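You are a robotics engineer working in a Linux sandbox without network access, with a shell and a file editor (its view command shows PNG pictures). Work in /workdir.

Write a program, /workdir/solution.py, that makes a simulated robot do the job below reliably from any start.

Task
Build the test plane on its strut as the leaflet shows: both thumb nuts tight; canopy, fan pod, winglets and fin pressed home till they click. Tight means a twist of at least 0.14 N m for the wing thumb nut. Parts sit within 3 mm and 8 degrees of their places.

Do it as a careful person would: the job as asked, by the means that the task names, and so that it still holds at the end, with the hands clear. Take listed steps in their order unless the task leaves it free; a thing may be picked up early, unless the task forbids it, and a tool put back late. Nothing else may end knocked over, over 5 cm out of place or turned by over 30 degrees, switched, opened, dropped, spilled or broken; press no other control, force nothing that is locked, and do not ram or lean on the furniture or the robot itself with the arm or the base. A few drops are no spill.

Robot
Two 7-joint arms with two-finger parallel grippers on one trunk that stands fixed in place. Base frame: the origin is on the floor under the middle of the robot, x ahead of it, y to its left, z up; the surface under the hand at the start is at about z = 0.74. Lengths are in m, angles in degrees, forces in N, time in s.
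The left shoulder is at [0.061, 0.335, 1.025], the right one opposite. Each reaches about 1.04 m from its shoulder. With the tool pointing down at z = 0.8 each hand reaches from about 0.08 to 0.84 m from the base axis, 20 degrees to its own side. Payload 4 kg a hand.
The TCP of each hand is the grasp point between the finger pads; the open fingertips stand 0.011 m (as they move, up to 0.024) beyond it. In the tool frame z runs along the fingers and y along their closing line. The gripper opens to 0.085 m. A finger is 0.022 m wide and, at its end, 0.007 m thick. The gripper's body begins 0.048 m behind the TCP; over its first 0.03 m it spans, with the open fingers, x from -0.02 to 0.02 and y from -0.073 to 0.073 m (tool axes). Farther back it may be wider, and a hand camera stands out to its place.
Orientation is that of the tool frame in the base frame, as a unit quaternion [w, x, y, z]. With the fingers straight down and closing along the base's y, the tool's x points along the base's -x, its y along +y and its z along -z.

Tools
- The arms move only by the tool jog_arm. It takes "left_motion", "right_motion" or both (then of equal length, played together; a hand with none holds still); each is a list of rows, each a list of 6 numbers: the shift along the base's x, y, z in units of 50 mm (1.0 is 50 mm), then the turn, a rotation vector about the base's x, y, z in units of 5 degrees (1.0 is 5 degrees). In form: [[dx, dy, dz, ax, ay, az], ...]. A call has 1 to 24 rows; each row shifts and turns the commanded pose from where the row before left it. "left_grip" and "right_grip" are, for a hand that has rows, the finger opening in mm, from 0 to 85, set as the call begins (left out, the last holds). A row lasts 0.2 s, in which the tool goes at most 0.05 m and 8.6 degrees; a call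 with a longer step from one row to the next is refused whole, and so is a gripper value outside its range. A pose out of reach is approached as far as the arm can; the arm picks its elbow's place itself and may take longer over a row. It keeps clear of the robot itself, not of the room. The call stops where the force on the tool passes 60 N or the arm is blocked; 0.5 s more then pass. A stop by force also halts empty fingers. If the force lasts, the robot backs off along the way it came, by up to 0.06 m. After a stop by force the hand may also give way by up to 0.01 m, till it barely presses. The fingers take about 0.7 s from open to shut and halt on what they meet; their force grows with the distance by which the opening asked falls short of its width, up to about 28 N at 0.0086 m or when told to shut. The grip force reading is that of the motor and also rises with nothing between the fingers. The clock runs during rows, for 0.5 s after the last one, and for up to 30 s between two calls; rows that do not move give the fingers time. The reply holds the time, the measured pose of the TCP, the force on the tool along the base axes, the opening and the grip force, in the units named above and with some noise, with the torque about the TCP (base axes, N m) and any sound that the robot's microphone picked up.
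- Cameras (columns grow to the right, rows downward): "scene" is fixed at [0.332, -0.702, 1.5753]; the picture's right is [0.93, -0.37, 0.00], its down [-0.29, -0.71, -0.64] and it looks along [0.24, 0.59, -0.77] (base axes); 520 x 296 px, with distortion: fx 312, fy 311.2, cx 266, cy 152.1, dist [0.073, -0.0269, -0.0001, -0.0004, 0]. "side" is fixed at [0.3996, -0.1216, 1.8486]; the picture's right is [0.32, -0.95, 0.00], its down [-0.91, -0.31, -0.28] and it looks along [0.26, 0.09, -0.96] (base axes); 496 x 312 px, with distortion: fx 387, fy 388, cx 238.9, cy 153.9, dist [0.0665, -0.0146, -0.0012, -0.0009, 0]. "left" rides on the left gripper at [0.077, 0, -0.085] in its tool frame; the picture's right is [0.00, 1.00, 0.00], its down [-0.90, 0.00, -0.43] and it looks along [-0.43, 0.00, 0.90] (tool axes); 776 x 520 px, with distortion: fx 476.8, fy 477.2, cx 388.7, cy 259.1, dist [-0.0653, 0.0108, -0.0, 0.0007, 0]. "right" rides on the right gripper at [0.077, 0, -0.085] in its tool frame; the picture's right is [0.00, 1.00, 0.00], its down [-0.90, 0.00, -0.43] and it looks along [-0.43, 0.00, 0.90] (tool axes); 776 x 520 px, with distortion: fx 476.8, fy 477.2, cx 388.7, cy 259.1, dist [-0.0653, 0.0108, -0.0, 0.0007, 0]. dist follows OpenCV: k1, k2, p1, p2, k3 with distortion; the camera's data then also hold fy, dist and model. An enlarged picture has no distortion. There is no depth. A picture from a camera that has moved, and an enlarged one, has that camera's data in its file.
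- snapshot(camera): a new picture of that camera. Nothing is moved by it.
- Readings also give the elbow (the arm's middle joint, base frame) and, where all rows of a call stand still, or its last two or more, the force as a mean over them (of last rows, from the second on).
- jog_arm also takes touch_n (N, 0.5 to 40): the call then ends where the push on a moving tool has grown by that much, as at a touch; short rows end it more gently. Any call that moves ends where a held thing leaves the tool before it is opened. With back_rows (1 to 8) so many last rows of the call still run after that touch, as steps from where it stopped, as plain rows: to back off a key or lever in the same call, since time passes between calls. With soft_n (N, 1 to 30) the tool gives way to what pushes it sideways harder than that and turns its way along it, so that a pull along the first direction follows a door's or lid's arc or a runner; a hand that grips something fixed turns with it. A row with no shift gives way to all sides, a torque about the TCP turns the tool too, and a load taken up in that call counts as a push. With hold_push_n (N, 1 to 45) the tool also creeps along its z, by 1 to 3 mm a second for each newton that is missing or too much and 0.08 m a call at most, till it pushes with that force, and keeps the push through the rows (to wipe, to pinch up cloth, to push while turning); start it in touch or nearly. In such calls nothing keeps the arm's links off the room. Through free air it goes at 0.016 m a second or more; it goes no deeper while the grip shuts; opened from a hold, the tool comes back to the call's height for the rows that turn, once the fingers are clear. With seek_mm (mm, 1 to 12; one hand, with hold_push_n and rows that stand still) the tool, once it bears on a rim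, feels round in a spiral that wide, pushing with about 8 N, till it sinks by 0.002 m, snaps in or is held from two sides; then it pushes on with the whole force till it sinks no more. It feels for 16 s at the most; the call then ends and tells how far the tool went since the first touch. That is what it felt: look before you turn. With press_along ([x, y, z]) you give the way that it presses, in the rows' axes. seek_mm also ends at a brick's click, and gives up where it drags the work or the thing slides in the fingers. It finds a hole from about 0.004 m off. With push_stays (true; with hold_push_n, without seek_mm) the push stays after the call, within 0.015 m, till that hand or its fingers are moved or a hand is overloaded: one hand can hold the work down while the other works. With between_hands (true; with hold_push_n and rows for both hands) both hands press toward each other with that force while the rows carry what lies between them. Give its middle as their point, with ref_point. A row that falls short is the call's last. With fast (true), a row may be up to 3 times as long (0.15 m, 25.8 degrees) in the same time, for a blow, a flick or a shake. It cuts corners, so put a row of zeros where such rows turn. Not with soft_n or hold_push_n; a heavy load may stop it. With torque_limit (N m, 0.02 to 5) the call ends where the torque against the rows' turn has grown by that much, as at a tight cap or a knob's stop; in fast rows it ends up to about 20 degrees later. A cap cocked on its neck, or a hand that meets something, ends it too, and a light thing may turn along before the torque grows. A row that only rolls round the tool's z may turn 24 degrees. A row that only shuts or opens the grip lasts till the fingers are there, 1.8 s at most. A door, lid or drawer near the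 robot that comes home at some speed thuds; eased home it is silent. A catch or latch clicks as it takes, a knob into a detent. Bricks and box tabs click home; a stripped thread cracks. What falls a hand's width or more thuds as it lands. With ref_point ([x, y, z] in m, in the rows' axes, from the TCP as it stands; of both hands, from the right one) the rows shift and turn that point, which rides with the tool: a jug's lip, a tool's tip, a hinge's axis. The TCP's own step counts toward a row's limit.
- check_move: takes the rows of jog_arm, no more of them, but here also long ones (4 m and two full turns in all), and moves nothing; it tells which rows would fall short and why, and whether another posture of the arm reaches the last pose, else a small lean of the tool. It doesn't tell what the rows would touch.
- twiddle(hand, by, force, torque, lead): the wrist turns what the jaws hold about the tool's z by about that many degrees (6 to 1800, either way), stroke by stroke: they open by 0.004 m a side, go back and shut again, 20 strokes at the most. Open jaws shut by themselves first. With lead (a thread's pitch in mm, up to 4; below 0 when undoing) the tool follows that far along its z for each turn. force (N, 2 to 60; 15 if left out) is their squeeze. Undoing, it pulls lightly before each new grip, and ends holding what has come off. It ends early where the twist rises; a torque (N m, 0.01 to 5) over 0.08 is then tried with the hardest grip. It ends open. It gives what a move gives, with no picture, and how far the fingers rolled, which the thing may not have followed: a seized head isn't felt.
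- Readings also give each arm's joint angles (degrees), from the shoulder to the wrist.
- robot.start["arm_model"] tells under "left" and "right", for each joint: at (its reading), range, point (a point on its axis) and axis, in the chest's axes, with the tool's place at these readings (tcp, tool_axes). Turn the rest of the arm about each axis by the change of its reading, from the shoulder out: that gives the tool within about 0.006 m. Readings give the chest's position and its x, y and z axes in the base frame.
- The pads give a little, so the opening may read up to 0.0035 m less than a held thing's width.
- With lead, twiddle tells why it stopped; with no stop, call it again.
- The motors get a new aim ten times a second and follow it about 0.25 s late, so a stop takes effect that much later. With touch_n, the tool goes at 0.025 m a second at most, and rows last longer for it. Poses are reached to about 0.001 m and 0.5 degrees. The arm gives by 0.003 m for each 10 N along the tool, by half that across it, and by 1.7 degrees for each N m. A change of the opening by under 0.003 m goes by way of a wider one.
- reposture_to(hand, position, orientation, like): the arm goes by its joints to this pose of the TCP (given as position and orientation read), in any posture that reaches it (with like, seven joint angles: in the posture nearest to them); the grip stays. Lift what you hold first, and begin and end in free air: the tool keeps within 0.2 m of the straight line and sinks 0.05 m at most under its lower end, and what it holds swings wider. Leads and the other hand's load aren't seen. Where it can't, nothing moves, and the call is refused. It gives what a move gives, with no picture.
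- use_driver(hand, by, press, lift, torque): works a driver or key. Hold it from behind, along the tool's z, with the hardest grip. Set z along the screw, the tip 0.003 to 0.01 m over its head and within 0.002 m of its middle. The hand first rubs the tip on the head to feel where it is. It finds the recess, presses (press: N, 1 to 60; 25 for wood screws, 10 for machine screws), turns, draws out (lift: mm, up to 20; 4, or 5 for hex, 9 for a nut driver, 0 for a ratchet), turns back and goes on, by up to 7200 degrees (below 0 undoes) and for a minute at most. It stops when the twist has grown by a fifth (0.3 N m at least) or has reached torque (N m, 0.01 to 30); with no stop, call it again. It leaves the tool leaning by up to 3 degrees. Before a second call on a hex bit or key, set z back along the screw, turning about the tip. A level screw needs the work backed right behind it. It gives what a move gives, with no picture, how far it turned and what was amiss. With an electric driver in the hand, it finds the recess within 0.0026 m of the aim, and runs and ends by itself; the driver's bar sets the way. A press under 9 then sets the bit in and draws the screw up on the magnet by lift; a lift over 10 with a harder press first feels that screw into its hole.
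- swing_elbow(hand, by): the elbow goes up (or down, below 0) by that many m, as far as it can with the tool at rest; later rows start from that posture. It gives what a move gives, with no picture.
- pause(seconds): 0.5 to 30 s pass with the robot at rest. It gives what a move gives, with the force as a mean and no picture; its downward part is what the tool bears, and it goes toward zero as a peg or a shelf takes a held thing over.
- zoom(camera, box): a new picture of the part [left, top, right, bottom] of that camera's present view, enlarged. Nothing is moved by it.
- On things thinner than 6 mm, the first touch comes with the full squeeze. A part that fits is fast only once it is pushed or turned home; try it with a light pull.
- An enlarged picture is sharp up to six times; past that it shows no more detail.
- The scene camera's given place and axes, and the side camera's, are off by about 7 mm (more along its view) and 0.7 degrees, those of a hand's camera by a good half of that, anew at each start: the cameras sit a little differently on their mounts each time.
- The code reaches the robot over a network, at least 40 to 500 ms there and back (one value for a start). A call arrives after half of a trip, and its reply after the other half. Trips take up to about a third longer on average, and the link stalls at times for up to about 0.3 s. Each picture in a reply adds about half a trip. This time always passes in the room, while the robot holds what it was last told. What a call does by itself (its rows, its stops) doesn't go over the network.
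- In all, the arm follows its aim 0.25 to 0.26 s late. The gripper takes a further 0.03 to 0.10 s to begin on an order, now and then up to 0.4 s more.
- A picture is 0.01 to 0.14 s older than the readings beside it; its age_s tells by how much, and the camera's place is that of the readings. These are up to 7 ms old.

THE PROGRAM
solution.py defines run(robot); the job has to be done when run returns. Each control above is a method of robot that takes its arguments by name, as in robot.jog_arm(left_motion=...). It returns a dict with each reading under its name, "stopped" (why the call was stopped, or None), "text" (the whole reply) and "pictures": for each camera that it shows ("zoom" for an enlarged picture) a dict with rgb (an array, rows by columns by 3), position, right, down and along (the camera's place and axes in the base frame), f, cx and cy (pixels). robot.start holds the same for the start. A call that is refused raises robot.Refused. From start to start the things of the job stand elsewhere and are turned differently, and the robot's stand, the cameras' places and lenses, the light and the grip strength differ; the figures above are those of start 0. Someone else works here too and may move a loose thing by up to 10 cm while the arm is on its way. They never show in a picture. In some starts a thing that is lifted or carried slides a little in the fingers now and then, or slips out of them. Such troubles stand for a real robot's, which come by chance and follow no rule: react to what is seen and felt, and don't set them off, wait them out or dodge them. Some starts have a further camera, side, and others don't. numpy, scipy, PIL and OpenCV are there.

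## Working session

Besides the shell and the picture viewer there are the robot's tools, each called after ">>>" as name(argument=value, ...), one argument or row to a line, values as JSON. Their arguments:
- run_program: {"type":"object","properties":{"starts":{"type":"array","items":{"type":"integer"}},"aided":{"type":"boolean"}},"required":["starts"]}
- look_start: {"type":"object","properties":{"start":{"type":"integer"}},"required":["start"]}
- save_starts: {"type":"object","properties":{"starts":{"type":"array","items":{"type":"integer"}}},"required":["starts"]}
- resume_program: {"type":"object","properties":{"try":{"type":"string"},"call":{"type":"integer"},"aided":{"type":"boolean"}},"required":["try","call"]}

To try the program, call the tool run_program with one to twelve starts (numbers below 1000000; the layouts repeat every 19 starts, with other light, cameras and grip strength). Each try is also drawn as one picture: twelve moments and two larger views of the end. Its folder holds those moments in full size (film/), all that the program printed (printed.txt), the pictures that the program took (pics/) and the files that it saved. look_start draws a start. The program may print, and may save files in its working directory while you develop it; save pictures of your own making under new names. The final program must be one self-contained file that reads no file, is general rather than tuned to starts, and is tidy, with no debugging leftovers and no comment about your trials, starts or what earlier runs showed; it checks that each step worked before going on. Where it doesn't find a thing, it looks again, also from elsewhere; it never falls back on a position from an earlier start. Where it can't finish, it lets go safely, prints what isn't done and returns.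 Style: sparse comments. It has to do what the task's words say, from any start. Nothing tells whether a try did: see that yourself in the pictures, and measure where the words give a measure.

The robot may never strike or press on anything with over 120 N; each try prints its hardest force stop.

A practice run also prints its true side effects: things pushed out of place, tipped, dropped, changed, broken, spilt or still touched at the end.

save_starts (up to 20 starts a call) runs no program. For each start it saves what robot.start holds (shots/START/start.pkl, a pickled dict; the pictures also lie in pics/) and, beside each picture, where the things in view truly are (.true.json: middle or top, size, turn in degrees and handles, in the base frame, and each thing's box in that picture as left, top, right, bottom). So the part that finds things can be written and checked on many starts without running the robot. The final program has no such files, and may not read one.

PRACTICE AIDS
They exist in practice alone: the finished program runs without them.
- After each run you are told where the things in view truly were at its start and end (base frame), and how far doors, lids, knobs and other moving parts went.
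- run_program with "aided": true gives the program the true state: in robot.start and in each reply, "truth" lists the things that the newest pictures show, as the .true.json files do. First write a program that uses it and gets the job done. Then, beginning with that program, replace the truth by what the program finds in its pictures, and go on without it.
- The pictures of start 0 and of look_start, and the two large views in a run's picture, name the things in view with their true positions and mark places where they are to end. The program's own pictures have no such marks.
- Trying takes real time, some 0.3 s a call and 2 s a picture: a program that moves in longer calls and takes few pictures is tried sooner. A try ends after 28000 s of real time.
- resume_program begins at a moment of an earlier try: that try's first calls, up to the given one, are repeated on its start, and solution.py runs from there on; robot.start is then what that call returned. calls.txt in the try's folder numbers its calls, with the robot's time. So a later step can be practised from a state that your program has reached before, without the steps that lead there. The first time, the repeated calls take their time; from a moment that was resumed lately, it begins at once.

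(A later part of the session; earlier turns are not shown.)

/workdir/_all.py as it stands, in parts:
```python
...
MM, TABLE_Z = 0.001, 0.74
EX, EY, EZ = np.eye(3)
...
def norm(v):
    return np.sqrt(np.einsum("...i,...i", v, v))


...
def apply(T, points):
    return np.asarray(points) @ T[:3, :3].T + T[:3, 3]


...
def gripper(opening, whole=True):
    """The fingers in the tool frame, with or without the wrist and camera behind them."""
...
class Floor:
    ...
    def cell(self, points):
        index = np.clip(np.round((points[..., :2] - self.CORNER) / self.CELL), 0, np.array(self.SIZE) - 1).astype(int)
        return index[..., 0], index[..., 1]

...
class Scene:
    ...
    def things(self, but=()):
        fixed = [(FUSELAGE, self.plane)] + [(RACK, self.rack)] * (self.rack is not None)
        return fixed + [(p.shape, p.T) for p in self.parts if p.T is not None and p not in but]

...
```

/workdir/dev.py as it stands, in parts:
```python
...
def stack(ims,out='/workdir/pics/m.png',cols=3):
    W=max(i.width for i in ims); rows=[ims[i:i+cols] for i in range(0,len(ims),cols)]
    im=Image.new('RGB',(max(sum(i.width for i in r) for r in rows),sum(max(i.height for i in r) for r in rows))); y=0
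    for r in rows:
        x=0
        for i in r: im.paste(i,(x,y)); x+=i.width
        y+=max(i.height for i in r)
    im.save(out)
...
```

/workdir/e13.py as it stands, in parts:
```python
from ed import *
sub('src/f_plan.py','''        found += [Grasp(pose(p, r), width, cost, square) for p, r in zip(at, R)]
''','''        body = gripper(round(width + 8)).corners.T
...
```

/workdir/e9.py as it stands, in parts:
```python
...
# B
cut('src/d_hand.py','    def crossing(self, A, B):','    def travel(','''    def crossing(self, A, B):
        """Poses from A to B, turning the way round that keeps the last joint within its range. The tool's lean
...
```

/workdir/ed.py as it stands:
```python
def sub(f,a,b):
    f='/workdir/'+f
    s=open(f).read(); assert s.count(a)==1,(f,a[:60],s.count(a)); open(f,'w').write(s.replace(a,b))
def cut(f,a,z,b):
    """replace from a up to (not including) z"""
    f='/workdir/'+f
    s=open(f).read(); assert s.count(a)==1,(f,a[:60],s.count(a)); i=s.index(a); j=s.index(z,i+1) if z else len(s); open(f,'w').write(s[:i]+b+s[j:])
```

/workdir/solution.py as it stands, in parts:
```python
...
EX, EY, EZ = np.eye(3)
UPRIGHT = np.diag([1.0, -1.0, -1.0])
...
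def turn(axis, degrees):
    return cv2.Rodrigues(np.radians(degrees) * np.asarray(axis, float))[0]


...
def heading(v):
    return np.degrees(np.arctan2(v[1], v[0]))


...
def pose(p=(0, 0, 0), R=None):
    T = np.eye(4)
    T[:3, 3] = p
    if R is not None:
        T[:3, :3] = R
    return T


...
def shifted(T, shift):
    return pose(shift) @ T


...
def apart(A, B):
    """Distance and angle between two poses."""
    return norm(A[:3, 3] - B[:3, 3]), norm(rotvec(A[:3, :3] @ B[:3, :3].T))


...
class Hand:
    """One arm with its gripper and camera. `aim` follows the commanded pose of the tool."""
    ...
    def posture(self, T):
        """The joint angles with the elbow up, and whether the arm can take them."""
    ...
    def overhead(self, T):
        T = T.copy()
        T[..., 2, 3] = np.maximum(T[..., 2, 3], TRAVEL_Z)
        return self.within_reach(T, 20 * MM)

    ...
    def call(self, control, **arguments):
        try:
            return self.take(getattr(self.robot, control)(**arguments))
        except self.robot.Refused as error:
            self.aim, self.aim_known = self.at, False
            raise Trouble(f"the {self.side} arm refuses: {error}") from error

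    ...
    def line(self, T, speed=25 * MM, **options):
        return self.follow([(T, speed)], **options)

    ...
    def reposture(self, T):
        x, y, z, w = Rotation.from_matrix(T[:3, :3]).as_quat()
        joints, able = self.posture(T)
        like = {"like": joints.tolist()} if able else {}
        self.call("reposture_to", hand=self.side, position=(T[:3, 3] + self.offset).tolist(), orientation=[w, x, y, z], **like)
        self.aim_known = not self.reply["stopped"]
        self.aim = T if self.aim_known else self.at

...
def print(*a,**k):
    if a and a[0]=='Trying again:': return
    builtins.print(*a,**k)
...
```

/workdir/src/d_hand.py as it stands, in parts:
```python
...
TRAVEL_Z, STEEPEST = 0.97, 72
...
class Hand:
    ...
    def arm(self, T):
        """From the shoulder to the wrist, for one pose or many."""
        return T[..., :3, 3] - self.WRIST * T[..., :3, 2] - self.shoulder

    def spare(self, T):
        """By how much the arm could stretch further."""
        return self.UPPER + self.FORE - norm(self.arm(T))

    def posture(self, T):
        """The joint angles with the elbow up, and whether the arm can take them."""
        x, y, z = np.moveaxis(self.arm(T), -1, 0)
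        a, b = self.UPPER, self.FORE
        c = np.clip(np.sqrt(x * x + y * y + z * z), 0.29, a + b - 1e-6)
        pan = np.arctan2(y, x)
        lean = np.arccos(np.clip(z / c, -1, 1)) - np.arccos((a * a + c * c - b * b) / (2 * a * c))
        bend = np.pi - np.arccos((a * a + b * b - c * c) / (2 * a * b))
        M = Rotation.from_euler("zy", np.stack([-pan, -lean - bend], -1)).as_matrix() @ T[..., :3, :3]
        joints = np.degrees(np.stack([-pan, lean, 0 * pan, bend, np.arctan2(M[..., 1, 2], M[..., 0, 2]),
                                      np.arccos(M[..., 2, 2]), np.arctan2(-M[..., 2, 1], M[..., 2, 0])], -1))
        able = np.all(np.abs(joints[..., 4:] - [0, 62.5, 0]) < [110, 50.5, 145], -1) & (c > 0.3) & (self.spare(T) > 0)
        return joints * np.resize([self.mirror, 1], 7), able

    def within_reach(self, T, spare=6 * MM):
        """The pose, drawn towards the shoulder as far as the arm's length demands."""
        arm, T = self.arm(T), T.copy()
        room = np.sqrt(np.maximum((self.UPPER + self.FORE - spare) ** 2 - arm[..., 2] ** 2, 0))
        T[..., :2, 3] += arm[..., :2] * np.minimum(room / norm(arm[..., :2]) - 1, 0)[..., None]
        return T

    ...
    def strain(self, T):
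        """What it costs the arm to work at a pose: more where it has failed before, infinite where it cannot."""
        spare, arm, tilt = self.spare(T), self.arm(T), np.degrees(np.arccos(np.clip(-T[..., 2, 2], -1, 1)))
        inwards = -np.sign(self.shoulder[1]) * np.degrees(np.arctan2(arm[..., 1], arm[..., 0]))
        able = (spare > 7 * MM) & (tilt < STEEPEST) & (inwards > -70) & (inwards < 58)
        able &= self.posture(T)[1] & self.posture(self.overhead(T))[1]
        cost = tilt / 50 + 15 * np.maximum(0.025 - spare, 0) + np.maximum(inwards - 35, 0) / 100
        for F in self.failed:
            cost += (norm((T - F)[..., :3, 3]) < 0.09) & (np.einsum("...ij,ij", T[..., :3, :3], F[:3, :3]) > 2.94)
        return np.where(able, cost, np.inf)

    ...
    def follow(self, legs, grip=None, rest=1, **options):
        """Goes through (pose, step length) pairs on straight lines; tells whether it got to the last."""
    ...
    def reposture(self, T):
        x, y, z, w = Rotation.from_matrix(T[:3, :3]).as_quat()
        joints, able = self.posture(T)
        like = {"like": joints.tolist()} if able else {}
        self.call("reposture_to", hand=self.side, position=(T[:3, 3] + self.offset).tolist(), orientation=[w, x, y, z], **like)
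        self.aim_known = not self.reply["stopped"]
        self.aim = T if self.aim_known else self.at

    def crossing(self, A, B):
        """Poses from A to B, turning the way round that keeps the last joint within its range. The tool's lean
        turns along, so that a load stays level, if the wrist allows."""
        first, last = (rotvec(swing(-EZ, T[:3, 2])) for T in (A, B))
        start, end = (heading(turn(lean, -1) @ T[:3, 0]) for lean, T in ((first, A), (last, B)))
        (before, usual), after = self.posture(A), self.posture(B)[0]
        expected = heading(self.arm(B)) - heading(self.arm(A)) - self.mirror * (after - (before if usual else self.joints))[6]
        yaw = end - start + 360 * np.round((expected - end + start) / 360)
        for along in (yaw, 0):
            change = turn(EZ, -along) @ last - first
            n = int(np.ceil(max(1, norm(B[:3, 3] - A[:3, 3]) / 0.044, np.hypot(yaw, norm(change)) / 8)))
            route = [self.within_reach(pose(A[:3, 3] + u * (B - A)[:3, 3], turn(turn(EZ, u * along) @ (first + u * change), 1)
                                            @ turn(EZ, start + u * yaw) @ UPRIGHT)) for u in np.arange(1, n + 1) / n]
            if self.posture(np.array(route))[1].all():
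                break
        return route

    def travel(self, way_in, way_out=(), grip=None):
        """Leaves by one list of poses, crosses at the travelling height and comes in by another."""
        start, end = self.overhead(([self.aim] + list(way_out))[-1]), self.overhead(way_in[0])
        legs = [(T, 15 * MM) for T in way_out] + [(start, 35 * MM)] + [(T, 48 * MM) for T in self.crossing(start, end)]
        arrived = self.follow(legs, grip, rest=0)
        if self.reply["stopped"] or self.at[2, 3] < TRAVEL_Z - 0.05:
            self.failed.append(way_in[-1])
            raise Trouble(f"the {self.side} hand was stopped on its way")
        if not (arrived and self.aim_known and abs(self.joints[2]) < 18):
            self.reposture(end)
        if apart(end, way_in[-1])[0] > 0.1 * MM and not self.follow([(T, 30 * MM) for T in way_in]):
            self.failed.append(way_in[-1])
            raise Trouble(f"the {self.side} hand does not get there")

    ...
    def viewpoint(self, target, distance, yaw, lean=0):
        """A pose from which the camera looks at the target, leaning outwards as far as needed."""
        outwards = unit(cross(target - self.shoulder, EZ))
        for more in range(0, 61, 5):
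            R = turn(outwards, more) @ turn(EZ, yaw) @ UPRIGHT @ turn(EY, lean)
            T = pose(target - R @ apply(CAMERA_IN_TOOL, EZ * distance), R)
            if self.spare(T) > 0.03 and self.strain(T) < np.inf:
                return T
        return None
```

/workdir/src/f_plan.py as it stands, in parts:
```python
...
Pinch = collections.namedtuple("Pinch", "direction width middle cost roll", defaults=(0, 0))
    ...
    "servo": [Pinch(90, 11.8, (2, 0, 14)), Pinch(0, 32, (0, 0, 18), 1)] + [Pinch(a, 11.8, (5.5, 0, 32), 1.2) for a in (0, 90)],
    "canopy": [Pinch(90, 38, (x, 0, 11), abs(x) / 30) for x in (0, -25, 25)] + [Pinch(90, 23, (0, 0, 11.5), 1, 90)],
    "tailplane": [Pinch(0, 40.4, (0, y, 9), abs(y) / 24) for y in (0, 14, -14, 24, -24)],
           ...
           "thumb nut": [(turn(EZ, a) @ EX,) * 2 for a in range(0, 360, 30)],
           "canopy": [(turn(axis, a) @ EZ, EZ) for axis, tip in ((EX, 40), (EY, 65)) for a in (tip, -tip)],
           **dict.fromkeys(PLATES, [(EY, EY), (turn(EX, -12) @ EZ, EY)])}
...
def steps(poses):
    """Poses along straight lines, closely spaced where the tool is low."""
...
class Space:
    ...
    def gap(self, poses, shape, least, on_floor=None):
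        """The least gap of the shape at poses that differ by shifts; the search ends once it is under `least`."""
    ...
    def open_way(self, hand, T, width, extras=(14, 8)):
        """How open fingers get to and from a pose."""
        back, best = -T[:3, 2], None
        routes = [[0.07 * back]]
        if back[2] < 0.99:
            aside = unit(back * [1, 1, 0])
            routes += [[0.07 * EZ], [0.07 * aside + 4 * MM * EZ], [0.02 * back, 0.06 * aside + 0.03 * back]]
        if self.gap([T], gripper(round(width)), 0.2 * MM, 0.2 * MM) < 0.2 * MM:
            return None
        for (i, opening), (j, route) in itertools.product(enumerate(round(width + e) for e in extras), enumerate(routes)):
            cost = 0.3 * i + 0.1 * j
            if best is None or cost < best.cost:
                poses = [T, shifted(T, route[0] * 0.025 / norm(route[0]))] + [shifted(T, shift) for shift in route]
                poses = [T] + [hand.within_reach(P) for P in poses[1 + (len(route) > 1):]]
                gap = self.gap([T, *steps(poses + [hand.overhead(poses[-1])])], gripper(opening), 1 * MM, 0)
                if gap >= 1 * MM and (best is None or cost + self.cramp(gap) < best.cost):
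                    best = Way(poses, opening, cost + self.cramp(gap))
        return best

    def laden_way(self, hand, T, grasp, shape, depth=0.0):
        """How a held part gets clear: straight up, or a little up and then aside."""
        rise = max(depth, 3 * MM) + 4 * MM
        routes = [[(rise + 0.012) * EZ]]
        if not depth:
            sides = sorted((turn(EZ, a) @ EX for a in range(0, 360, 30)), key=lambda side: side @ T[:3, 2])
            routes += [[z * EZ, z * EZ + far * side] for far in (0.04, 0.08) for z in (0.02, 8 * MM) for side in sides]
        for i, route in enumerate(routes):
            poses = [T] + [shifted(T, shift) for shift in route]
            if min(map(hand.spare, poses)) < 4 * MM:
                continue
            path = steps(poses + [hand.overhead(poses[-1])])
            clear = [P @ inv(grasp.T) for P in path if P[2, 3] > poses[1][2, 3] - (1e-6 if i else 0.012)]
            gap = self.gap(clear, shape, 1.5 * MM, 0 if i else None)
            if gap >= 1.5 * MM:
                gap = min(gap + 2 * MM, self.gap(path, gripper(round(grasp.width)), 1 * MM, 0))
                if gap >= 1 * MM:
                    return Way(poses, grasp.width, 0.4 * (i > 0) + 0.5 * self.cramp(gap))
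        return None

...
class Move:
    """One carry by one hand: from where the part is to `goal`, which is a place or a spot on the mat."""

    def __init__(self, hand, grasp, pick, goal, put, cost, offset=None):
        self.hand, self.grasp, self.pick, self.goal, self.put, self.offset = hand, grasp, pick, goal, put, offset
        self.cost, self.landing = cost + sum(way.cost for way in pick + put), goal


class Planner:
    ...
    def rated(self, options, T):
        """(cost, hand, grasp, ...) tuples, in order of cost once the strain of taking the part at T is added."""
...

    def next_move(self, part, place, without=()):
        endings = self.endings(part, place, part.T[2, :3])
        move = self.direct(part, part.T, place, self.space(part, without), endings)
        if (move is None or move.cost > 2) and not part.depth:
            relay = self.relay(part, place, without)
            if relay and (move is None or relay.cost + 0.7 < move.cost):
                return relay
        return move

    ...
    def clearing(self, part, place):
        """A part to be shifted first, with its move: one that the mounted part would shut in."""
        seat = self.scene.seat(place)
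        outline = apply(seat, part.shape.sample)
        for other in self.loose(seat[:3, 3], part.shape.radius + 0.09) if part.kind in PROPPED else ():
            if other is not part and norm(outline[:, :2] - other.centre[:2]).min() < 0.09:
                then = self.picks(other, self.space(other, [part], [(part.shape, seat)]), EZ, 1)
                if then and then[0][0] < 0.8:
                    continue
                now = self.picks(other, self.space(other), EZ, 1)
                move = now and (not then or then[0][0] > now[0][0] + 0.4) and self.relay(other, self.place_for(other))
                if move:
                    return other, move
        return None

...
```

```bash
cd /workdir && python3 - <<'E'
from ed import *
sub('src/f_plan.py','''routes += [[0.07 * EZ], [0.07 * aside + 4 * MM * EZ], [0.02 * back, 0.06 * aside + 0.03 * back]]''',
'''routes += [[0.07 * EZ], [0.07 * aside + 4 * MM * EZ], [0.02 * back, 0.06 * aside + 0.03 * back],
                       [0.01 * back, 0.15 * aside + 0.01 * back]]''')
sub('src/f_plan.py','''for far in (0.04, 0.08) for z in (0.02, 8 * MM) for side in sides]
''','''for far in (0.04, 0.08) for z in (0.02, 8 * MM) for side in sides]
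            routes += [[4 * MM * EZ, 4 * MM * EZ + 0.15 * side] for side in sides[:3]]
''')
E
python3 -c "import dev"; S=47,51,69,76,94,108,118,124,146,148; (timeout 560 python3 sim_mov.py moved - $S v > /tmp/a.txt 2>&1 &  FREE=1 timeout 560 python3 sim_mov.py moved - $S v > /tmp/b.txt 2>&1; wait; cat /tmp/a.txt; echo FREE; cat /tmp/b.txt)
```

```text
FAIL 47 L1 thumb nut up[0. 0. 1.] at [ 0.71 -0.14] rel [-132.  -35.] yaw -163 5s 
FAIL 51 L7 servo up[0. 0. 1.] at [ 0.71 -0.24] rel [-133.  -32.] yaw -99 11s 
1 69 L1 thumb nut up[0. 0. 1.] at [ 0.67 -0.17] rel [-157.    8.] yaw -160 10s l w20 60/60 c3.4*
FAIL 76 L10 fan pod up[0. 0. 1.] at [ 0.64 -0.08] rel [-122.  -16.] yaw -37 2s 
2 94 L0 servo up[0. 0. 1.] at [ 0.69 -0.16] rel [-154.  -19.] yaw -95 5s l>relay w34 60/60 c5.7*|r w12 0/0 c0.2
FAIL 108 L0 fan pod up[0. 0. 1.] at [ 0.68 -0.17] rel [-160.   -7.] yaw -143 2s 
FAIL 118 L7 thumb nut up[0. 0. 1.] at [ 0.76 -0.11] rel [ -2. -81.] yaw -122 4s 
FAIL 124 L16 fan pod up[0. 0. 1.] at [ 0.85 -0.03] rel [ -18. -179.] yaw -144 1s 
FAIL 146 L16 fan pod up[0. 0. 1.] at [0.72 0.04] rel [ 46. -49.] yaw -160 1s 
FAIL 148 L1 thumb nut up[0. 0. 1.] at [0.72 0.05] rel [ 58. -48.] yaw -152 4s 
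{'FAIL': 8, 1: 1, 2: 1}
FREE
FAIL 47 L1 thumb nut up[0. 0. 1.] at [ 0.71 -0.14] rel [-132.  -35.] yaw -163 6s 
FAIL 51 L7 servo up[0. 0. 1.] at [ 0.71 -0.24] rel [-133.  -32.] yaw -99 16s 
2 69 L1 thumb nut up[0. 0. 1.] at [ 0.67 -0.17] rel [-157.    8.] yaw -160 19s r>relay w20 55/55 c2.3*|l w20 0/0 c0.0
FAIL 76 L10 fan pod up[0. 0. 1.] at [ 0.64 -0.08] rel [-122.  -16.] yaw -37 4s 
2 94 L0 servo up[0. 0. 1.] at [ 0.69 -0.16] rel [-154.  -19.] yaw -95 7s r>relay w34 60/60 c4.9*|r w12 0/0 c0.2
2 108 L0 fan pod up[0. 0. 1.] at [ 0.68 -0.17] rel [-160.   -7.] yaw -143 4s r>relay w45 70/70 c4.3*|r w30 0/0 c0.0
FAIL 118 L7 thumb nut up[0. 0. 1.] at [ 0.76 -0.11] rel [ -2. -81.] yaw -122 5s 
FAIL 124 L16 fan pod up[0. 0. 1.] at [ 0.85 -0.03] rel [ -18. -179.] yaw -144 1s 
FAIL 146 L16 fan pod up[0. 0. 1.] at [0.72 0.04] rel [ 46. -49.] yaw -160 3s 
FAIL 148 L1 thumb nut up[0. 0. 1.] at [0.72 0.05] rel [ 58. -48.] yaw -152 8s 
{'FAIL': 7, 2: 3}
```

```bash
cd /workdir && (timeout 570 python3 sim_mov.py dropped 0 70 > /tmp/a.txt 2>&1 &  FREE=1 timeout 570 python3 sim_mov.py dropped 0 70 > /tmp/b.txt 2>&1; wait; cut -c1-190 /tmp/a.txt; echo FREE; cut -c1-190 /tmp/b.txt); grep -l "slipped" runs/*/log.txt | while read f; do echo $f; grep -h -B4 "TROUBLE a part slipped" $f | grep -h "left the tool\|w0\.[0-9] " | cut -c1-170 | tail -3; done
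```

```text
LOOP 1 L8 winglet up[0. 1. 0.] at [ 0.57 -0.06] rel [-104.   55.] yaw 109 9s r>relay w25 20/20 c10.5|l>relay w22 0/0 c9.7|l>relay w22 0/0 c9.8|l>relay w22 0/0 c9.7
LOOP 4 L13 fin up[ 0. -1.  0.] at [ 0.61 -0.4 ] rel [-344.   14.] yaw 63 3s r>relay w29 0/0 c5.4|r>relay w29 0/0 c5.4|r>relay w29 0/0 c5.4|r>relay w29 0/0 c5.4
LOOP 10 L14 fin up[0. 1. 0.] at [ 0.6  -0.36] rel [-352.   28.] yaw 81 6s r>relay w29 0/0 c9.7|r>relay w29 0/0 c9.7|r>relay w29 0/0 c9.7|r>relay w29 0/0 c9.7
LOOP 15 L17 winglet up[ 0. -1.  0.] at [ 0.53 -0.04] rel [-36. 144.] yaw 124 6s l>relay w22 35/70 c11.7*|l>relay w22 0/0 c9.7|l>relay w22 0/0 c9.8|l>relay w22 0/0 c9.7
FAIL 18 L16 canopy up[-0.  -1.  -0.1] at [0.6  0.18] rel [193.  79.] yaw -153 80s l>relay w23 3/3 c10.1
LOOP 23 L0 winglet up[0. 1. 0.] at [ 0.51 -0.09] rel [-83. 166.] yaw 78 8s r>relay w22 0/0 c9.8|r>relay w22 0/0 c9.7|r>relay w22 0/0 c9.7|r>relay w22 0/0 c9.7
LOOP 27 L0 winglet up[ 0. -1.  0.] at [ 0.62 -0.17] rel [-157.   55.] yaw 72 8s l>relay w22 35/70 c11.7*|l>relay w22 0/0 c9.7|l>relay w22 0/0 c9.8|l>relay w22 0/0 c9.7
FAIL 33 L16 canopy up[-0.  -1.  -0.1] at [0.6  0.13] rel [139.  74.] yaw -165 88s l>relay w23 3/3 c10.1
FAIL 34 L1 nose weight up[0. 0. 1.] at [0.68 0.09] rel [95. -1.] yaw -36 7s 
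LOOP 37 L3 winglet up[ 0. -1.  0.] at [ 0.58 -0.2 ] rel [-189.   47.] yaw 47 11s r>relay w22 30/30 c6.5*|r>relay w22 0/0 c5.2|r>relay w22 0/0 c5.2|r>relay w22 0/0 c5.2
FAIL 40 L10 winglet up[ 0. -1.  0.] at [ 0.63 -0.16] rel [-198.   -1.] yaw 133 4s 
FAIL 41 L12 fin up[ 0. -1.  0.] at [ 0.66 -0.1 ] rel [-190.   12.] yaw -2 2s 
LOOP 42 L1 winglet up[ 0. -1.  0.] at [ 0.76 -0.37] rel [-357.  -86.] yaw -77 8s r>relay w22 0/0 c5.1|r>relay w22 35/70 c12.0|r>relay w22 0/0 c9.7|r>relay w22 0/0 c9.7
FAIL 43 L9 thumb nut up[1. 0. 0.] at [0.69 0.11] rel [-27. -64.] yaw 95 3s 
LOOP 47 L1 winglet up[ 0. -1.  0.] at [ 0.5  -0.13] rel [-125.  172.] yaw -51 8s r>relay w22 0/0 c5.1|r>relay w22 35/70 c12.0|r>relay w22 0/0 c9.7|r>relay w22 0/0 c9.7
LOOP 48 L2 canopy up[-0.  -1.  -0.1] at [0.76 0.56] rel [ 121. -131.] yaw -170 136s l>relay w23 6/6 c10.2|r>relay w23 3/3 c10.3|l>relay w23 3/3 c10.1|r>relay w23 3/3 c10.3
FAIL 49 L0 canopy up[-0.   1.  -0.1] at [0.73 0.08] rel [ 85. -52.] yaw -101 5s 
FAIL 50 L14 winglet up[ 0. -1.  0.] at [ 0.62 -0.22] rel [-212.    7.] yaw -160 0s 
FAIL 51 L7 fin up[ 0. -1.  0.] at [ 0.64 -0.33] rel [-225.   35.] yaw -90 0s 
LOOP 56 L6 winglet up[ 0. -1.  0.] at [ 0.63 -0.2 ] rel [-142.   42.] yaw 23 7s r>relay w22 35/35 c6.2|r>relay w22 35/70 c11.3|r>relay w22 0/0 c9.7|r>relay w22 0/0 c9.7
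FAIL 57 L1 winglet up[0. 1. 0.] at [ 0.64 -0.24] rel [-231.   39.] yaw -14 0s 
FAIL 61 L8 canopy up[-0.  -1.  -0.1] at [0.41 0.2 ] rel [161. 216.] yaw -19 74s r>relay w23 3/3 c10.3|r>relay w23 3/3 c10.1
FREE
FAIL 18 L16 canopy up[-0.  -1.  -0.1] at [0.6  0.18] rel [193.  79.] yaw -153 83s l>relay w23 3/3 c10.1
FAIL 33 L16 canopy up[-0.  -1.  -0.1] at [0.6  0.13] rel [139.  74.] yaw -165 88s l>relay w23 3/3 c10.1
FAIL 34 L1 nose weight up[0. 0. 1.] at [0.68 0.09] rel [95. -1.] yaw -36 12s 
FAIL 40 L10 winglet up[ 0. -1.  0.] at [ 0.63 -0.16] rel [-198.   -1.] yaw 133 4s 
FAIL 41 L12 fin up[ 0. -1.  0.] at [ 0.66 -0.1 ] rel [-190.   12.] yaw -2 2s 
FAIL 43 L9 thumb nut up[1. 0. 0.] at [0.69 0.11] rel [-27. -64.] yaw 95 2s 
FAIL 48 L2 canopy up[-0.  -1.  -0.1] at [0.76 0.56] rel [ 121. -131.] yaw -170 44s l>relay w23 6/6 c10.2
FAIL 49 L0 canopy up[-0.   1.  -0.1] at [0.73 0.08] rel [ 85. -52.] yaw -101 8s 
FAIL 50 L14 winglet up[ 0. -1.  0.] at [ 0.62 -0.22] rel [-212.    7.] yaw -160 0s 
FAIL 51 L7 fin up[ 0. -1.  0.] at [ 0.64 -0.33] rel [-225.   35.] yaw -90 1s 
FAIL 57 L1 winglet up[0. 1. 0.] at [ 0.64 -0.24] rel [-231.   39.] yaw -14 0s 
FAIL 61 L8 canopy up[-0.  -1.  -0.1] at [0.41 0.2 ] rel [161. 216.] yaw -19 43s 
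FAIL 64 L9 fin up[0. 1. 0.] at [ 0.63 -0.03] rel [-173.   -6.] yaw -135 0s 
FAIL 69 L1 thumb nut up[0.7 0.  0.7] at [ 0.72 -0.23] rel [-218.  -45.] yaw 157 4s 
{1: 18, 2: 33, 4: 3, 3: 2, 'FAIL': 14}
runs/020_start3/log.txt
#245 t559 jog_ l motion=24 -> [565.9  11.2 968.5] tilt0 F [-0.2, -1.0, -1.6] w0.0 J [ 15. -16.] heard: thud stopped in row 20 (left hand): the held thing left the tool; t
runs/024_start21/log.txt
#68 t177 jog_ l motion=18 -> [600.7 100.8 972.1] tilt1 F [0.1, -0.3, 0.6] w0.0 J [14. -2.] stopped in row 10 (left hand): the held thing left the tool; 
runs/025_start28/log.txt
#444 t1352 jog_ r motion=24 -> [ 698.5 -206.2  970.8] tilt24 F [1.1, 3.4, -0.9] w0.0 J [ -9. -44.] heard: thud stopped in row 13 (right hand): the held thing left the too
#930 t2767 jog_ l hold_push_n=8 press_along=[0.0, 0.0, -1.0] seek_mm=2.5 motion=6 -> [663.6 140.5 869.3] tilt15 F [0.3, 0.0, 1.2] w0.2 J [-2. 50.] the left tool went sinc
runs/028_start44/log.txt
#66 t148 jog_ l motion=13 -> [ 525.8 -148.3  944.6] tilt1 F [0.2, -1.4, 2.8] w0.2 J [ -0. -94.] stopped in row 8 (left hand): the held thing left the tool; 
```

```bash
cd /workdir && cat > exp_wrist.py <<'E'
def run(robot):
    np.set_printoptions(suppress=True,linewidth=200)
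    h=Hand(robot,'left',robot.start); r=Hand(robot,'right',robot.start)
    r.reposture(r.home); h.reposture(h.home)
    def like(T):
        j=h.posture(T)[0].copy()
        if abs(j[4])>110: j[4]-=180*np.sign(j[4]); j[5]*=-1; j[6]=(j[6]+360)%360-180
        return j
    for lean,az,spin in [(30,0,0),(45,0,0),(45,10,0),(45,25,0),(45,-45,0),(60,0,0),(60,12,0),(60,-30,0),(35,12,90),(45,-15,180),(45,20,-90)]:
        p=np.array([0.60,0.42,0.80]); a=heading(p-h.shoulder)+az
        R=turn(EZ,a)@turn(EY,-lean)@UPRIGHT@turn(EZ,spin)
        T=pose(p,R); O=h.overhead(T)
        print('CASE',lean,az,spin,'pred over',np.round(like(O)),'low',np.round(like(T)))
        x,y,z,w=Rotation.from_matrix(O[:3,:3]).as_quat()
        t0=h.reply['t']
        try: h.call('reposture_to',hand='left',position=O[:3,3].tolist(),orientation=[w,x,y,z],like=like(O).tolist())
        except Trouble as e: print(e); continue
        h.aim=O; print('  repo',np.round(h.joints),np.round(apart(h.at,O),3),round(h.reply['t']-t0,1))
        for G in (shifted(T,EZ*0.085),T,shifted(T,EZ*0.085),O):
            t0=h.reply['t']; ok=h.line(G,30*MM)
            print('  jog',ok,np.round(h.joints),np.round(apart(h.at,G),3),round(h.reply['t']-t0,1),h.reply['stopped'],[l for l in h.reply['text'].split('\n') if not l.startswith(('left_','right_','chest','t:'))])
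E
cat src/[a-d]*.py exp_wrist.py > solution.py
```

```text
(no output)
```

>>> run_program(
  starts=[38],
  aided=true,
)

```text
start 38: the program ran to its end; ended at 150 s after 57 calls; force stops 0; side effects: none; picture: runs/029_start38/film.png
truly, at the start (base frame, m): nose weight middle [0.581, -0.482, 0.751], turned 27.0 degrees; flight battery middle [0.765, -0.431, 0.755], turned -153.0 degrees; receiver middle [0.858, -0.317, 0.755], turned -164.0 degrees; tail servo middle [0.728, -0.216, 0.755], turned 81.0 degrees; tail servo middle [0.529, -0.205, 0.755], turned -107.0 degrees; main wing middle [0.518, 0.138, 0.752], turned -100.0 degrees; tailplane middle [0.559, 0.302, 0.742], turned -66.0 degrees; aerial middle [0.765, -0.285, 0.776], turned -90.0 degrees; canopy middle [0.795, 0.069, 0.752], turned -122.0 degrees; fan pod middle [0.726, -0.135, 0.763], turned 46.0 degrees; tail fin middle [0.635, -0.287, 0.779], turned -90.0 degrees; wing thumb nut middle [0.589, 0.039, 0.746], turned 68.0 degrees; wing thumb nut middle [0.566, -0.365, 0.746], turned -115.0 degrees; winglet middle [0.68, -0.289, 0.77], turned -90.0 degrees; winglet middle [0.723, -0.289, 0.77], turned -90.0 degrees
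truly, at the end (base frame, m): nose weight middle [0.581, -0.482, 0.751], turned 27.0 degrees; flight battery middle [0.765, -0.431, 0.755], turned -153.0 degrees; receiver middle [0.858, -0.317, 0.755], turned -164.0 degrees; tail servo middle [0.728, -0.216, 0.755], turned 81.0 degrees; tail servo middle [0.529, -0.205, 0.755], turned -107.0 degrees; main wing middle [0.518, 0.138, 0.752], turned -100.0 degrees; tailplane middle [0.559, 0.302, 0.742], turned -66.0 degrees; aerial middle [0.765, -0.285, 0.776], turned -90.0 degrees; canopy middle [0.795, 0.069, 0.752], turned -122.0 degrees; fan pod middle [0.726, -0.135, 0.763], turned 46.0 degrees; tail fin middle [0.635, -0.287, 0.779], turned -90.0 degrees; wing thumb nut middle [0.589, 0.039, 0.746], turned 68.0 degrees; wing thumb nut middle [0.566, -0.365, 0.746], turned -115.0 degrees; winglet middle [0.68, -0.289, 0.77], turned -90.0 degrees; winglet middle [0.723, -0.289, 0.77], turned -90.0 degrees
's z of: [40.0, -360.0]"]
  jog True [ -21.   40.   15.  127. -118.   61.  161.] [0.002 0.217] 1.4 None ["left joints allow a turn about the tool's z of: [20.0, -360.0]"]
  jog True [ -21.   27.   15.  125. -107.   53.  145.] [0.003 0.217] 1.4 None ["left joints allow a turn about the tool's z of: [30.0, -330.0]"]
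CASE 35 12 90 pred over [ -4.  18.   0. 111.  32.  19.  45.] low [ -4.  40.   0. 120. -36. -17. 111.]
  repo [ -4.  18.   0. 111.  31.  19.  46.] [0.    0.263] 7.8
  jog True [ 10.  28.  19. 118.  39.   2.  34.] [0.002 0.263] 1.5 None ["left joints allow a turn about the tool's z of: [190.0, -330.0]"]
  jog True [ 18.  43.  32. 121.  33. -16.  33.] [0.002 0.263] 1.4 None ["left joints allow a turn about the tool's z of: [230.0, -360.0]"]
  jog True [ 10.  28.  19. 118.  40.   1.  33.] [0.002 0.185] 1.4 None ["left joints allow a turn about the tool's z of: [190.0, -330.0]"]
  jog True [ -6.  19.  -2. 111.  33.  20.  44.] [0.002 0.185] 1.4 None ["left joints allow a turn about the tool's z of: [160.0, -310.0]"]
CASE 45 -15 180 pred over [-19.  18.   0. 120. -93.  17. -69.] low [-19.  44.   0. 127.  29. -37. 174.]
  repo [-20.  18.  -1. 120. -92.  17. -69.] [0.    0.196] 7.1
  jog True [  -7.   30.   17.  126. -126.   31.  -37.] [0.001 0.196] 1.6 None ["left joints allow a turn about the tool's z of: [270.0, -190.0]"]
  jog True [  -4.   45.   21.  128. -139.   45.  -25.] [0.002 0.254] 1.4 None ["left joints allow a turn about the tool's z of: [270.0, -200.0]"]
  jog True [  -6.   31.   18.  126. -126.   32.  -36.] [0.002 0.172] 1.4 None ["left joints allow a turn about the tool's z of: [270.0, -190.0]"]
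  jog True [-15.  18.   5. 120. -92.  19. -70.] [0.003 0.172] 1.6 None ["left joints allow a turn about the tool's z of: [240.0, -100.0]"]
CASE 45 20 -90 pred over [  3.  19.  -0. 119.  85.  22. 161.] low [  3.  44.  -0. 125. -40. -36. -81.]
  repo [  2.  19.  -1. 119.  86.  22. 161.] [0.    0.232] 13.3
  jog True [ -6.  31. -12. 124. 118.  32. 127.] [0.001 0.142] 1.5 None ["left joints allow a turn about the tool's z of: [110.0, -350.0]"]
  jog True [ -8.  46. -15. 125. 134.  44. 111.] [0.002 0.3  ] 1.4 None ["left joints allow a turn about the tool's z of: [120.0, -350.0]"]
  jog True [ -5.  31. -10. 124. 119.  31. 126.] [0.002 0.3  ] 1.4 None ["left joints allow a turn about the tool's z of: [110.0, -350.0]"]
  jog True [ -1.  19.  -5. 118.  85.  24. 162.] [0.002 0.188] 1.5 None ["left joints allow a turn about the tool's z of: [10.0, -360.0]"]
```

```bash
cd /workdir && sed 's/left joints allow a turn about the tool.s z of//' runs/029_start38/printed.txt | cut -c1-200 | head -55
```

```text
CASE 30 0 0 pred over [ -9.  19.   0. 107.   0.  24.  -0.] low [ -9.  39.   0. 117.   0.  -6.   0.]
  repo [ -9.  19.   1. 106.  -2.  25.   2.] [0.    0.298] 3.5
  jog True [ -9.  28.   0. 113.  -2.   9.   2.] [0.003 0.298] 1.4 None [": [240.0, -240.0]"]
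  jog True [-10.  39.  -1. 117.  -2.  -6.   3.] [0.002 0.219] 1.4 None [": [270.0, -270.0]"]
  jog True [-10.  28.   0. 113.  -2.   9.   2.] [0.002 0.219] 1.4 None [": [240.0, -240.0]"]
  jog True [ -9.  19.   1. 106.  -2.  24.   2.] [0.002 0.219] 1.4 None [": [230.0, -230.0]"]
CASE 45 0 0 pred over [ -9.  17.   0. 122.   0.  -4.   0.] low [ -9.  43.   0. 129.   0. -38.   0.]
  repo [-10.  17.  -1. 122.  -2.  -4.   2.] [0.001 0.307] 2.3
  jog True [-11.  29.  -2. 128.  -1. -22.   2.] [0.001 0.307] 1.4 None [": [290.0, -290.0]"]
  jog True [-10.  43.   0. 129.   1. -37.   0.] [0.004 0.307] 1.4 None [": [310.0, -310.0]"]
  jog True [-10.  29.  -0. 127.   0. -22.  -0.] [0.003 0.238] 1.5 None [": [300.0, -300.0]"]
  jog True [-10.  17.  -0. 122.   0.  -4.  -0.] [0.001 0.238] 1.4 None [": [260.0, -260.0]"]
CASE 45 10 0 pred over [  -3.   18.    0.  121.  103.   12. -115.] low [ -3.  44.   0. 128. -19. -37.   4.]
  repo [  -6.   18.   -4.  121.  103.   13. -114.] [0.    0.092] 6.5
  jog True [ -20.   32.  -24.  126.  132.   31. -142.] [0.001 0.092] 1.6 None [": [360.0, -100.0]"]
  jog True [ -22.   47.  -26.  128.  145.   46. -152.] [0.003 0.092] 1.4 None [": [360.0, -110.0]"]
  jog True [ -20.   32.  -24.  126.  132.   31. -142.] [0.001 0.092] 1.4 None [": [360.0, -90.0]"]
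  jog True [  -9.   18.   -7.  121.  101.   14. -112.] [0.002 0.092] 1.6 None [": [360.0, -60.0]"]
CASE 45 25 0 pred over [   5.   20.   -0.  117.   80.   27. -109.] low [  5.  44.  -0. 123. -50. -36.  13.]
  repo [   6.   20.    0.  117.   80.   27. -109.] [0.001 0.249] 1.9
  jog True [   3.   31.   -3.  122.  111.   30. -143.] [0.003 0.199] 1.5 None [": [360.0, -40.0]"]
  jog True [  -1.   45.   -9.  124.  128.   41. -161.] [0.004 0.09 ] 1.4 None [": [360.0, -70.0]"]
  jog True [   3.   32.   -2.  122.  110.   30. -143.] [0.002 0.09 ] 1.4 None [": [360.0, -40.0]"]
  jog True [   1.   20.   -5.  116.   80.   29. -109.] [0.001 0.09 ] 1.5 None [": [280.0, -70.0]"]
CASE 45 -45 0 pred over [-31.  27.   0. 106. -63.  47. 112.] low [-31.  47.   0. 112. -91.  40. 149.]
  repo [-32.  27.  -1. 106. -62.  46. 111.] [0.    0.144] 11.9
  jog True [-34.  36.  -4. 110. -75.  40. 130.] [0.002 0.104] 1.4 None [": [170.0, -300.0]"]
  jog True [-37.  48.  -8. 112. -89.  35. 150.] [0.003 0.144] 1.4 None [": [20.0, -320.0]"]
  jog True [-35.  36.  -5. 110. -74.  39. 129.] [0.003 0.144] 1.4 None [": [170.0, -300.0]"]
  jog True [-32.  27.  -1. 106. -62.  46. 111.] [0.001 0.144] 1.5 None [": [170.0, -290.0]"]
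CASE 60 0 0 pred over [ -9.  22.   0. 135.   0. -37.   0.] low [ -9.  56.   0. 136.   0. -72.   0.]
  repo [-11.  22.  -1. 135.  -0. -37.   1.] [0.    0.103] 6.4
  jog True [-10.  38.   0. 138.   1. -57.  -0.] [0.003 0.261] 1.5 None [": [310.0, -310.0]"]
  jog True [ -9.  56.   0. 137.   0. -72.  -0.] [0.002 0.261] 1.4 None [": [300.0, -290.0]"]
  jog True [ -9.  39.   0. 138.   0. -57.  -0.] [0.003 0.187] 1.4 None [": [310.0, -310.0]"]
  jog True [-10.  22.  -0. 135.   1. -37.  -1.] [0.002 0.266] 1.4 None [": [290.0, -290.0]"]
CASE 60 12 0 pred over [  2.  23.  -0. 133. -33. -39.  15.] low [  2.  55.  -0. 135. -21. -69.  -4.]
  repo [  2.  23.   0. 133. -32. -39.  14.] [0.    0.156] 2.5
  jog True [ -1.  39.  -3. 136. -25. -56.   4.] [0.002 0.09 ] 1.4 None [": [320.0, -270.0]"]
  jog True [ -1.  55.  -3. 135. -21. -71.  -2.] [0.004 0.156] 1.5 None [": [310.0, -290.0]"]
  jog True [ -1.  39.  -3. 136. -25. -57.   4.] [0.002 0.156] 1.4 None [": [320.0, -270.0]"]
  jog True [  1.  23.   0. 133. -32. -39.  14.] [0.001 0.237] 1.4 None [": [320.0, -260.0]"]
CASE 60 -30 0 pred over [ -32.   27.    0.  124. -107.   46.  148.] low [-32.  55.   0. 126.  53. -60.   0.]
  repo [ -31.   27.    2.  124. -107.   48.  148.] [0.    0.255] 7.5
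  jog True [ -29.   40.    4.  127. -119.   55.  165.] [0.002 0.255] 1.4 None [": [10.0, -360.0]"]
  jog True [ -22.   55.   13.  126. -126.   69.  172.] [0.002 0.217] 1.4 None [": [40.0, -360.0]"]
  jog True [ -21.   40.   15.  127. -118.   61.  161.] [0.002 0.217] 1.4 None [": [20.0, -360.0]"]
  jog True [ -21.   27.   15.  125. -107.   53.  145.] [0.003 0.217] 1.4 None [": [30.0, -330.0]"]
CASE 35 12 90 pred over [ -4.  18.   0. 111.  32.  19.  45.] low [ -4.  40.   0. 120. -36. -17. 111.]
  repo [ -4.  18.   0. 111.  31.  19.  46.] [0.    0.263] 7.8
  jog True [ 10.  28.  19. 118.  39.   2.  34.] [0.002 0.263] 1.5 None [": [190.0, -330.0]"]
  jog True [ 18.  43.  32. 121.  33. -16.  33.] [0.002 0.263] 1.4 None [": [230.0, -360.0]"]
  jog True [ 10.  28.  19. 118.  40.   1.  33.] [0.002 0.185] 1.4 None [": [190.0, -330.0]"]
  jog True [ -6.  19.  -2. 111.  33.  20.  44.] [0.002 0.185] 1.4 None [": [160.0, -310.0]"]
CASE 45 -15 180 pred over [-19.  18.   0. 120. -93.  17. -69.] low [-19.  44.   0. 127.  29. -37. 174.]
```

```bash
cd /workdir && mkdir -p old/src_028 && cp src/*.py old/src_028/ && python3 - <<'E'
from ed import *
f='src/d_hand.py'
cut(f,'    def posture(self, T):','    def within_reach(','''    def posture(self, T):
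        """The joint angles with the elbow up, and whether the wrist is then bent the usual way."""
        x, y, z = np.moveaxis(self.arm(T), -1, 0)
        a, b = self.UPPER, self.FORE
        c = np.clip(np.sqrt(x * x + y * y + z * z), 0.25, a + b - 1e-6)
        pan = np.arctan2(y, x)
        lean = np.arccos(np.clip(z / c, -1, 1)) - np.arccos((a * a + c * c - b * b) / (2 * a * c))
        bend = np.pi - np.arccos((a * a + b * b - c * c) / (2 * a * b))
        M = Rotation.from_euler("zy", np.stack([-pan, -lean - bend], -1)).as_matrix() @ T[..., :3, :3]
        wrist = np.degrees(np.stack([np.arctan2(M[..., 1, 2], M[..., 0, 2]), np.arccos(np.clip(M[..., 2, 2], -1, 1)),
                                     np.arctan2(-M[..., 2, 1], M[..., 2, 0])], -1))
        usual = np.all(np.abs(wrist - [0, 62.5, 0]) < [110, 50.5, 145], -1) & (c > 0.3) & (self.spare(T) > 0)
        flipped = (wrist * [1, -1, 1] + [0, 180, 0]) % 360 - 180
        wrist = np.where((usual | (np.abs(wrist).max(-1) <= np.abs(flipped).max(-1)))[..., None], wrist, flipped)
        joints = np.concatenate([np.degrees(np.stack([-pan, lean, 0 * pan, bend], -1)), wrist], -1)
        return joints * np.resize([self.mirror, 1], 7), usual

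''')
cut(f,'        able = (spare > 7 * MM)','        for F in self.failed:','''        joints, usual = self.posture(np.array([T, self.overhead(T)]))
        able = (spare > 7 * MM) & (tilt < STEEPEST) & (inwards > -70) & (inwards < 58)
        able &= np.all(np.abs(joints[..., 3:]) < [138, 150, 113, 150], (0, -1))
        cost = tilt / 50 + 15 * np.maximum(0.025 - spare, 0) + np.maximum(inwards - 35, 0) / 100 + 1.5 * ~usual.all(0)
''')
sub(f,'''        joints, able = self.posture(T)
        like = {"like": joints.tolist()} if able else {}
        self.call("reposture_to", hand=self.side, position=(T[:3, 3] + self.offset).tolist(), orientation=[w, x, y, z], **like)
''','''        self.call("reposture_to", hand=self.side, position=(T[:3, 3] + self.offset).tolist(), orientation=[w, x, y, z],
                  like=self.posture(T)[0].tolist())
''')
sub(f,'''        (before, usual), after = self.posture(A), self.posture(B)[0]
        expected = heading(self.arm(B)) - heading(self.arm(A)) - self.mirror * (after - (before if usual else self.joints))[6]
''','''        before, after = self.posture(np.array([A, B]))[0]
        expected = heading(self.arm(B)) - heading(self.arm(A)) - self.mirror * (after - before)[6]
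''')
sub(f,'''        legs = [(T, 15 * MM) for T in way_out] + [(start, 35 * MM)] + [(T, 48 * MM) for T in self.crossing(start, end)]
        arrived = self.follow(legs, grip, rest=0)
''','''        straight = self.posture(np.array([start, end]))[1].all() and self.joints[5] > 0
        legs = [(T, 15 * MM) for T in way_out] + [(start, 35 * MM)]
        arrived = self.follow(legs + [(T, 48 * MM) for T in self.crossing(start, end) if straight], grip, rest=0)
''')
sub(f,'if not (arrived and self.aim_known and','if not (straight and arrived and self.aim_known and')
sub(f,'''            if self.spare(T) > 0.03 and self.strain(T) < np.inf:''','''            if self.spare(T) > 0.03 and self.strain(T) < np.inf and self.posture(np.array([T, self.overhead(T)]))[1].all():''')

f='src/f_plan.py'
sub(f,''' + [Pinch(90, 23, (0, 0, 11.5), 1, 90)],''',''',''')
sub(f,'''[(turn(axis, a) @ EZ, EZ) for axis, tip in ((EX, 40), (EY, 65)) for a in (tip, -tip)]''','''[(turn(EY, a) @ EZ, EZ) for a in (65, -65)]''')
sub(f,'''    """One carry by one hand: from where the part is to `goal`, which is a place or a spot on the mat."""''',
'''    """One hand takes a part to `goal`, a place or a spot on the mat. Without a grasp, it drags the part there."""''')
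sub(f,'''    def next_move(self''','''    def drag(self, part):
        """A pull with the fingertips on top of the part, out to where there is more room."""
        space, floor, fingers = self.space(part), self.scene.floor, gripper(0)
        skin = apply(part.T, part.shape.skin)
        top = skin[skin[:, 2] > skin[:, 2].max() - 1.5 * MM]
        spots = [top.mean(0) + 0.5 * (top[(top @ side).argmax()] - top.mean(0)) * far
                 for far, side in ((0, EX), (1, EX), (1, -EX), (1, EY), (1, -EY))]
        touches = []
        for lean, yaw, spin in itertools.product(range(0, 61, 15), range(0, 360, 15), range(0, 360, 45)):
            R = turn(EZ, yaw) @ turn(EY, lean) @ turn(EZ, spin) @ UPRIGHT
            tips = fingers.corners @ R.T
            tip = tips[tips[:, 2] < tips[:, 2].min() + 0.5 * MM].mean(0)
            if (lean or not spin) and norm(tip) < 0.03:
                touches += [(0.5 * (i > 0), pose(spot + 3 * MM * EZ - tip, R)) for i, spot in enumerate(spots)]
        room, pulls = floor.room(self.scene.things([part])), []
        for far, yaw in itertools.product((0.04, 0.07, 0.1), range(0, 360, 20)):
            pull = turn(EZ, yaw) @ EX * far
            path = [shifted(part.T, pull * u + 2 * MM * EZ) for u in np.linspace(0.15, 1, 10)]
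            if space.gap(path, part.shape, 0, 0) >= 0:
                easy = min(abs(norm((part.centre + pull - hand.shoulder)[:2]) - 0.54) for hand in self.hands)
                pulls.append((8 * (far + easy) - 40 * min(room[floor.cell(part.centre + pull)], 0.06), pull))
        pulls = sorted(pulls, key=lambda rated: rated[0])[:12]
        options = [(cost + touch[0], hand, touch[1]) for hand in self.hands
                   for cost, touch in zip(hand.strain(np.array([T for _, T in touches])), touches) if cost < np.inf]
        moves = []
        for cost, hand, T in sorted(options, key=lambda option: option[0]):
            way = space.open_way(hand, T, 0, (0,))
            for more, pull in pulls if way else ():
                end = shifted(T, pull)
                out = hand.strain(end) < np.inf and space.gap(steps([T, end]), fingers, 1 * MM, 0) >= 1 * MM \\
                    and space.open_way(hand, end, 0, (0,))
                if out:
                    moves.append(Move(hand, None, (way,), shifted(part.T, pull), (out,), cost + more))
                    break
            if len(moves) > 11:
                break
        return min(moves, key=lambda move: move.cost, default=None)

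    def next_move(self''')
sub(f,'''                    if move:
                        return other, move
        return None''','''                    if move:
                        return other, move
        return next(((part, move) for part in parts if not part.depth for move in [self.drag(part)] if move), None)''')
E
python3 -c "import dev"; S=47,51,69,76,94,108,118,124,146,148; (timeout 560 python3 sim_mov.py moved - $S v > /tmp/a.txt 2>&1 &  timeout 560 python3 sim_mov.py dropped - 1,4,10,15,18,34,37,40,41,43,49,50,51,57,64,69 v > /tmp/b.txt 2>&1; wait; cut -c1-220 /tmp/a.txt; echo; cut -c1-220 /tmp/b.txt)
```

```text
Traceback (most recent call last):
  File "/workdir/sim_mov.py", line 49, in <module>
    r,out=solve(sc,pl,place,p); n[r]+=1
          ~~~~~^^^^^^^^^^^^^^^
  File "/workdir/sim_mov.py", line 38, in solve
    c=pl.choose(place)
  File "/workdir/_all.py", line 1645, in choose
    moves = [(part, move) for part in parts for move in [self.next_move(part, place)] if move]
                                                         ~~~~~~~~~~~~~~^^^^^^^^^^^^^
  File "/workdir/_all.py", line 1610, in next_move
    endings = self.endings(part, place, part.T[2, :3])
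  File "/workdir/_all.py", line 1467, in endings
    costs = hand.strain(seat @ offset @ np.array([g.T for g in choice]))
  File "/workdir/_all.py", line 713, in strain
    joints, usual = self.posture(np.array([T, self.overhead(T)]))
                    ~~~~~~~~~~~~^^^^^^^^^^^^^^^^^^^^^^^^^^^^^^^^^
  File "/workdir/_all.py", line 688, in posture
    M = Rotation.from_euler("zy", np.stack([-pan, -lean - bend], -1)).as_matrix() @ T[..., :3, :3]
        ~~~~~~~~~~~~~~~~~~~^^^^^^^^^^^^^^^^^^^^^^^^^^^^^^^^^^^^^^^^^^
  File "scipy/spatial/transform/_rotation.pyx", line 1428, in scipy.spatial.transform._rotation.Rotation.from_euler
  File "scipy/spatial/transform/_rotation.pyx", line 541, in scipy.spatial.transform._rotation._format_angles
ValueError: Expected `angles` to be at most 2-dimensional with width equal to number of axes specified, got (2, 576, 2) for shape

Traceback (most recent call last):
  File "/workdir/sim_mov.py", line 49, in <module>
    r,out=solve(sc,pl,place,p); n[r]+=1
          ~~~~~^^^^^^^^^^^^^^^
  File "/workdir/sim_mov.py", line 38, in solve
    c=pl.choose(place)
  File "/workdir/_all.py", line 1645, in choose
    moves = [(part, move) for part in parts for move in [self.next_move(part, place)] if move]
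                                                         ~~~~~~~~~~~~~~^^^^^^^^^^^^^
  File "/workdir/_all.py", line 1610, in next_move
    endings = self.endings(part, place, part.T[2, :3])
  File "/workdir/_all.py", line 1467, in endings
    costs = hand.strain(seat @ offset @ np.array([g.T for g in choice]))
  File "/workdir/_all.py", line 713, in strain
    joints, usual = self.posture(np.array([T, self.overhead(T)]))
                    ~~~~~~~~~~~~^^^^^^^^^^^^^^^^^^^^^^^^^^^^^^^^^
  File "/workdir/_all.py", line 688, in posture
    M = Rotation.from_euler("zy", np.stack([-pan, -lean - bend], -1)).as_matrix() @ T[..., :3, :3]
        ~~~~~~~~~~~~~~~~~~~^^^^^^^^^^^^^^^^^^^^^^^^^^^^^^^^^^^^^^^^^^
  File "scipy/spatial/transform/_rotation.pyx", line 1428, in scipy.spatial.transform._rotation.Rotation.from_euler
  File "scipy/spatial/transform/_rotation.pyx", line 541, in scipy.spatial.transform._rotation._format_angles
ValueError: Expected `angles` to be at most 2-dimensional with width equal to number of axes specified, got (2, 34, 2) for shape
```

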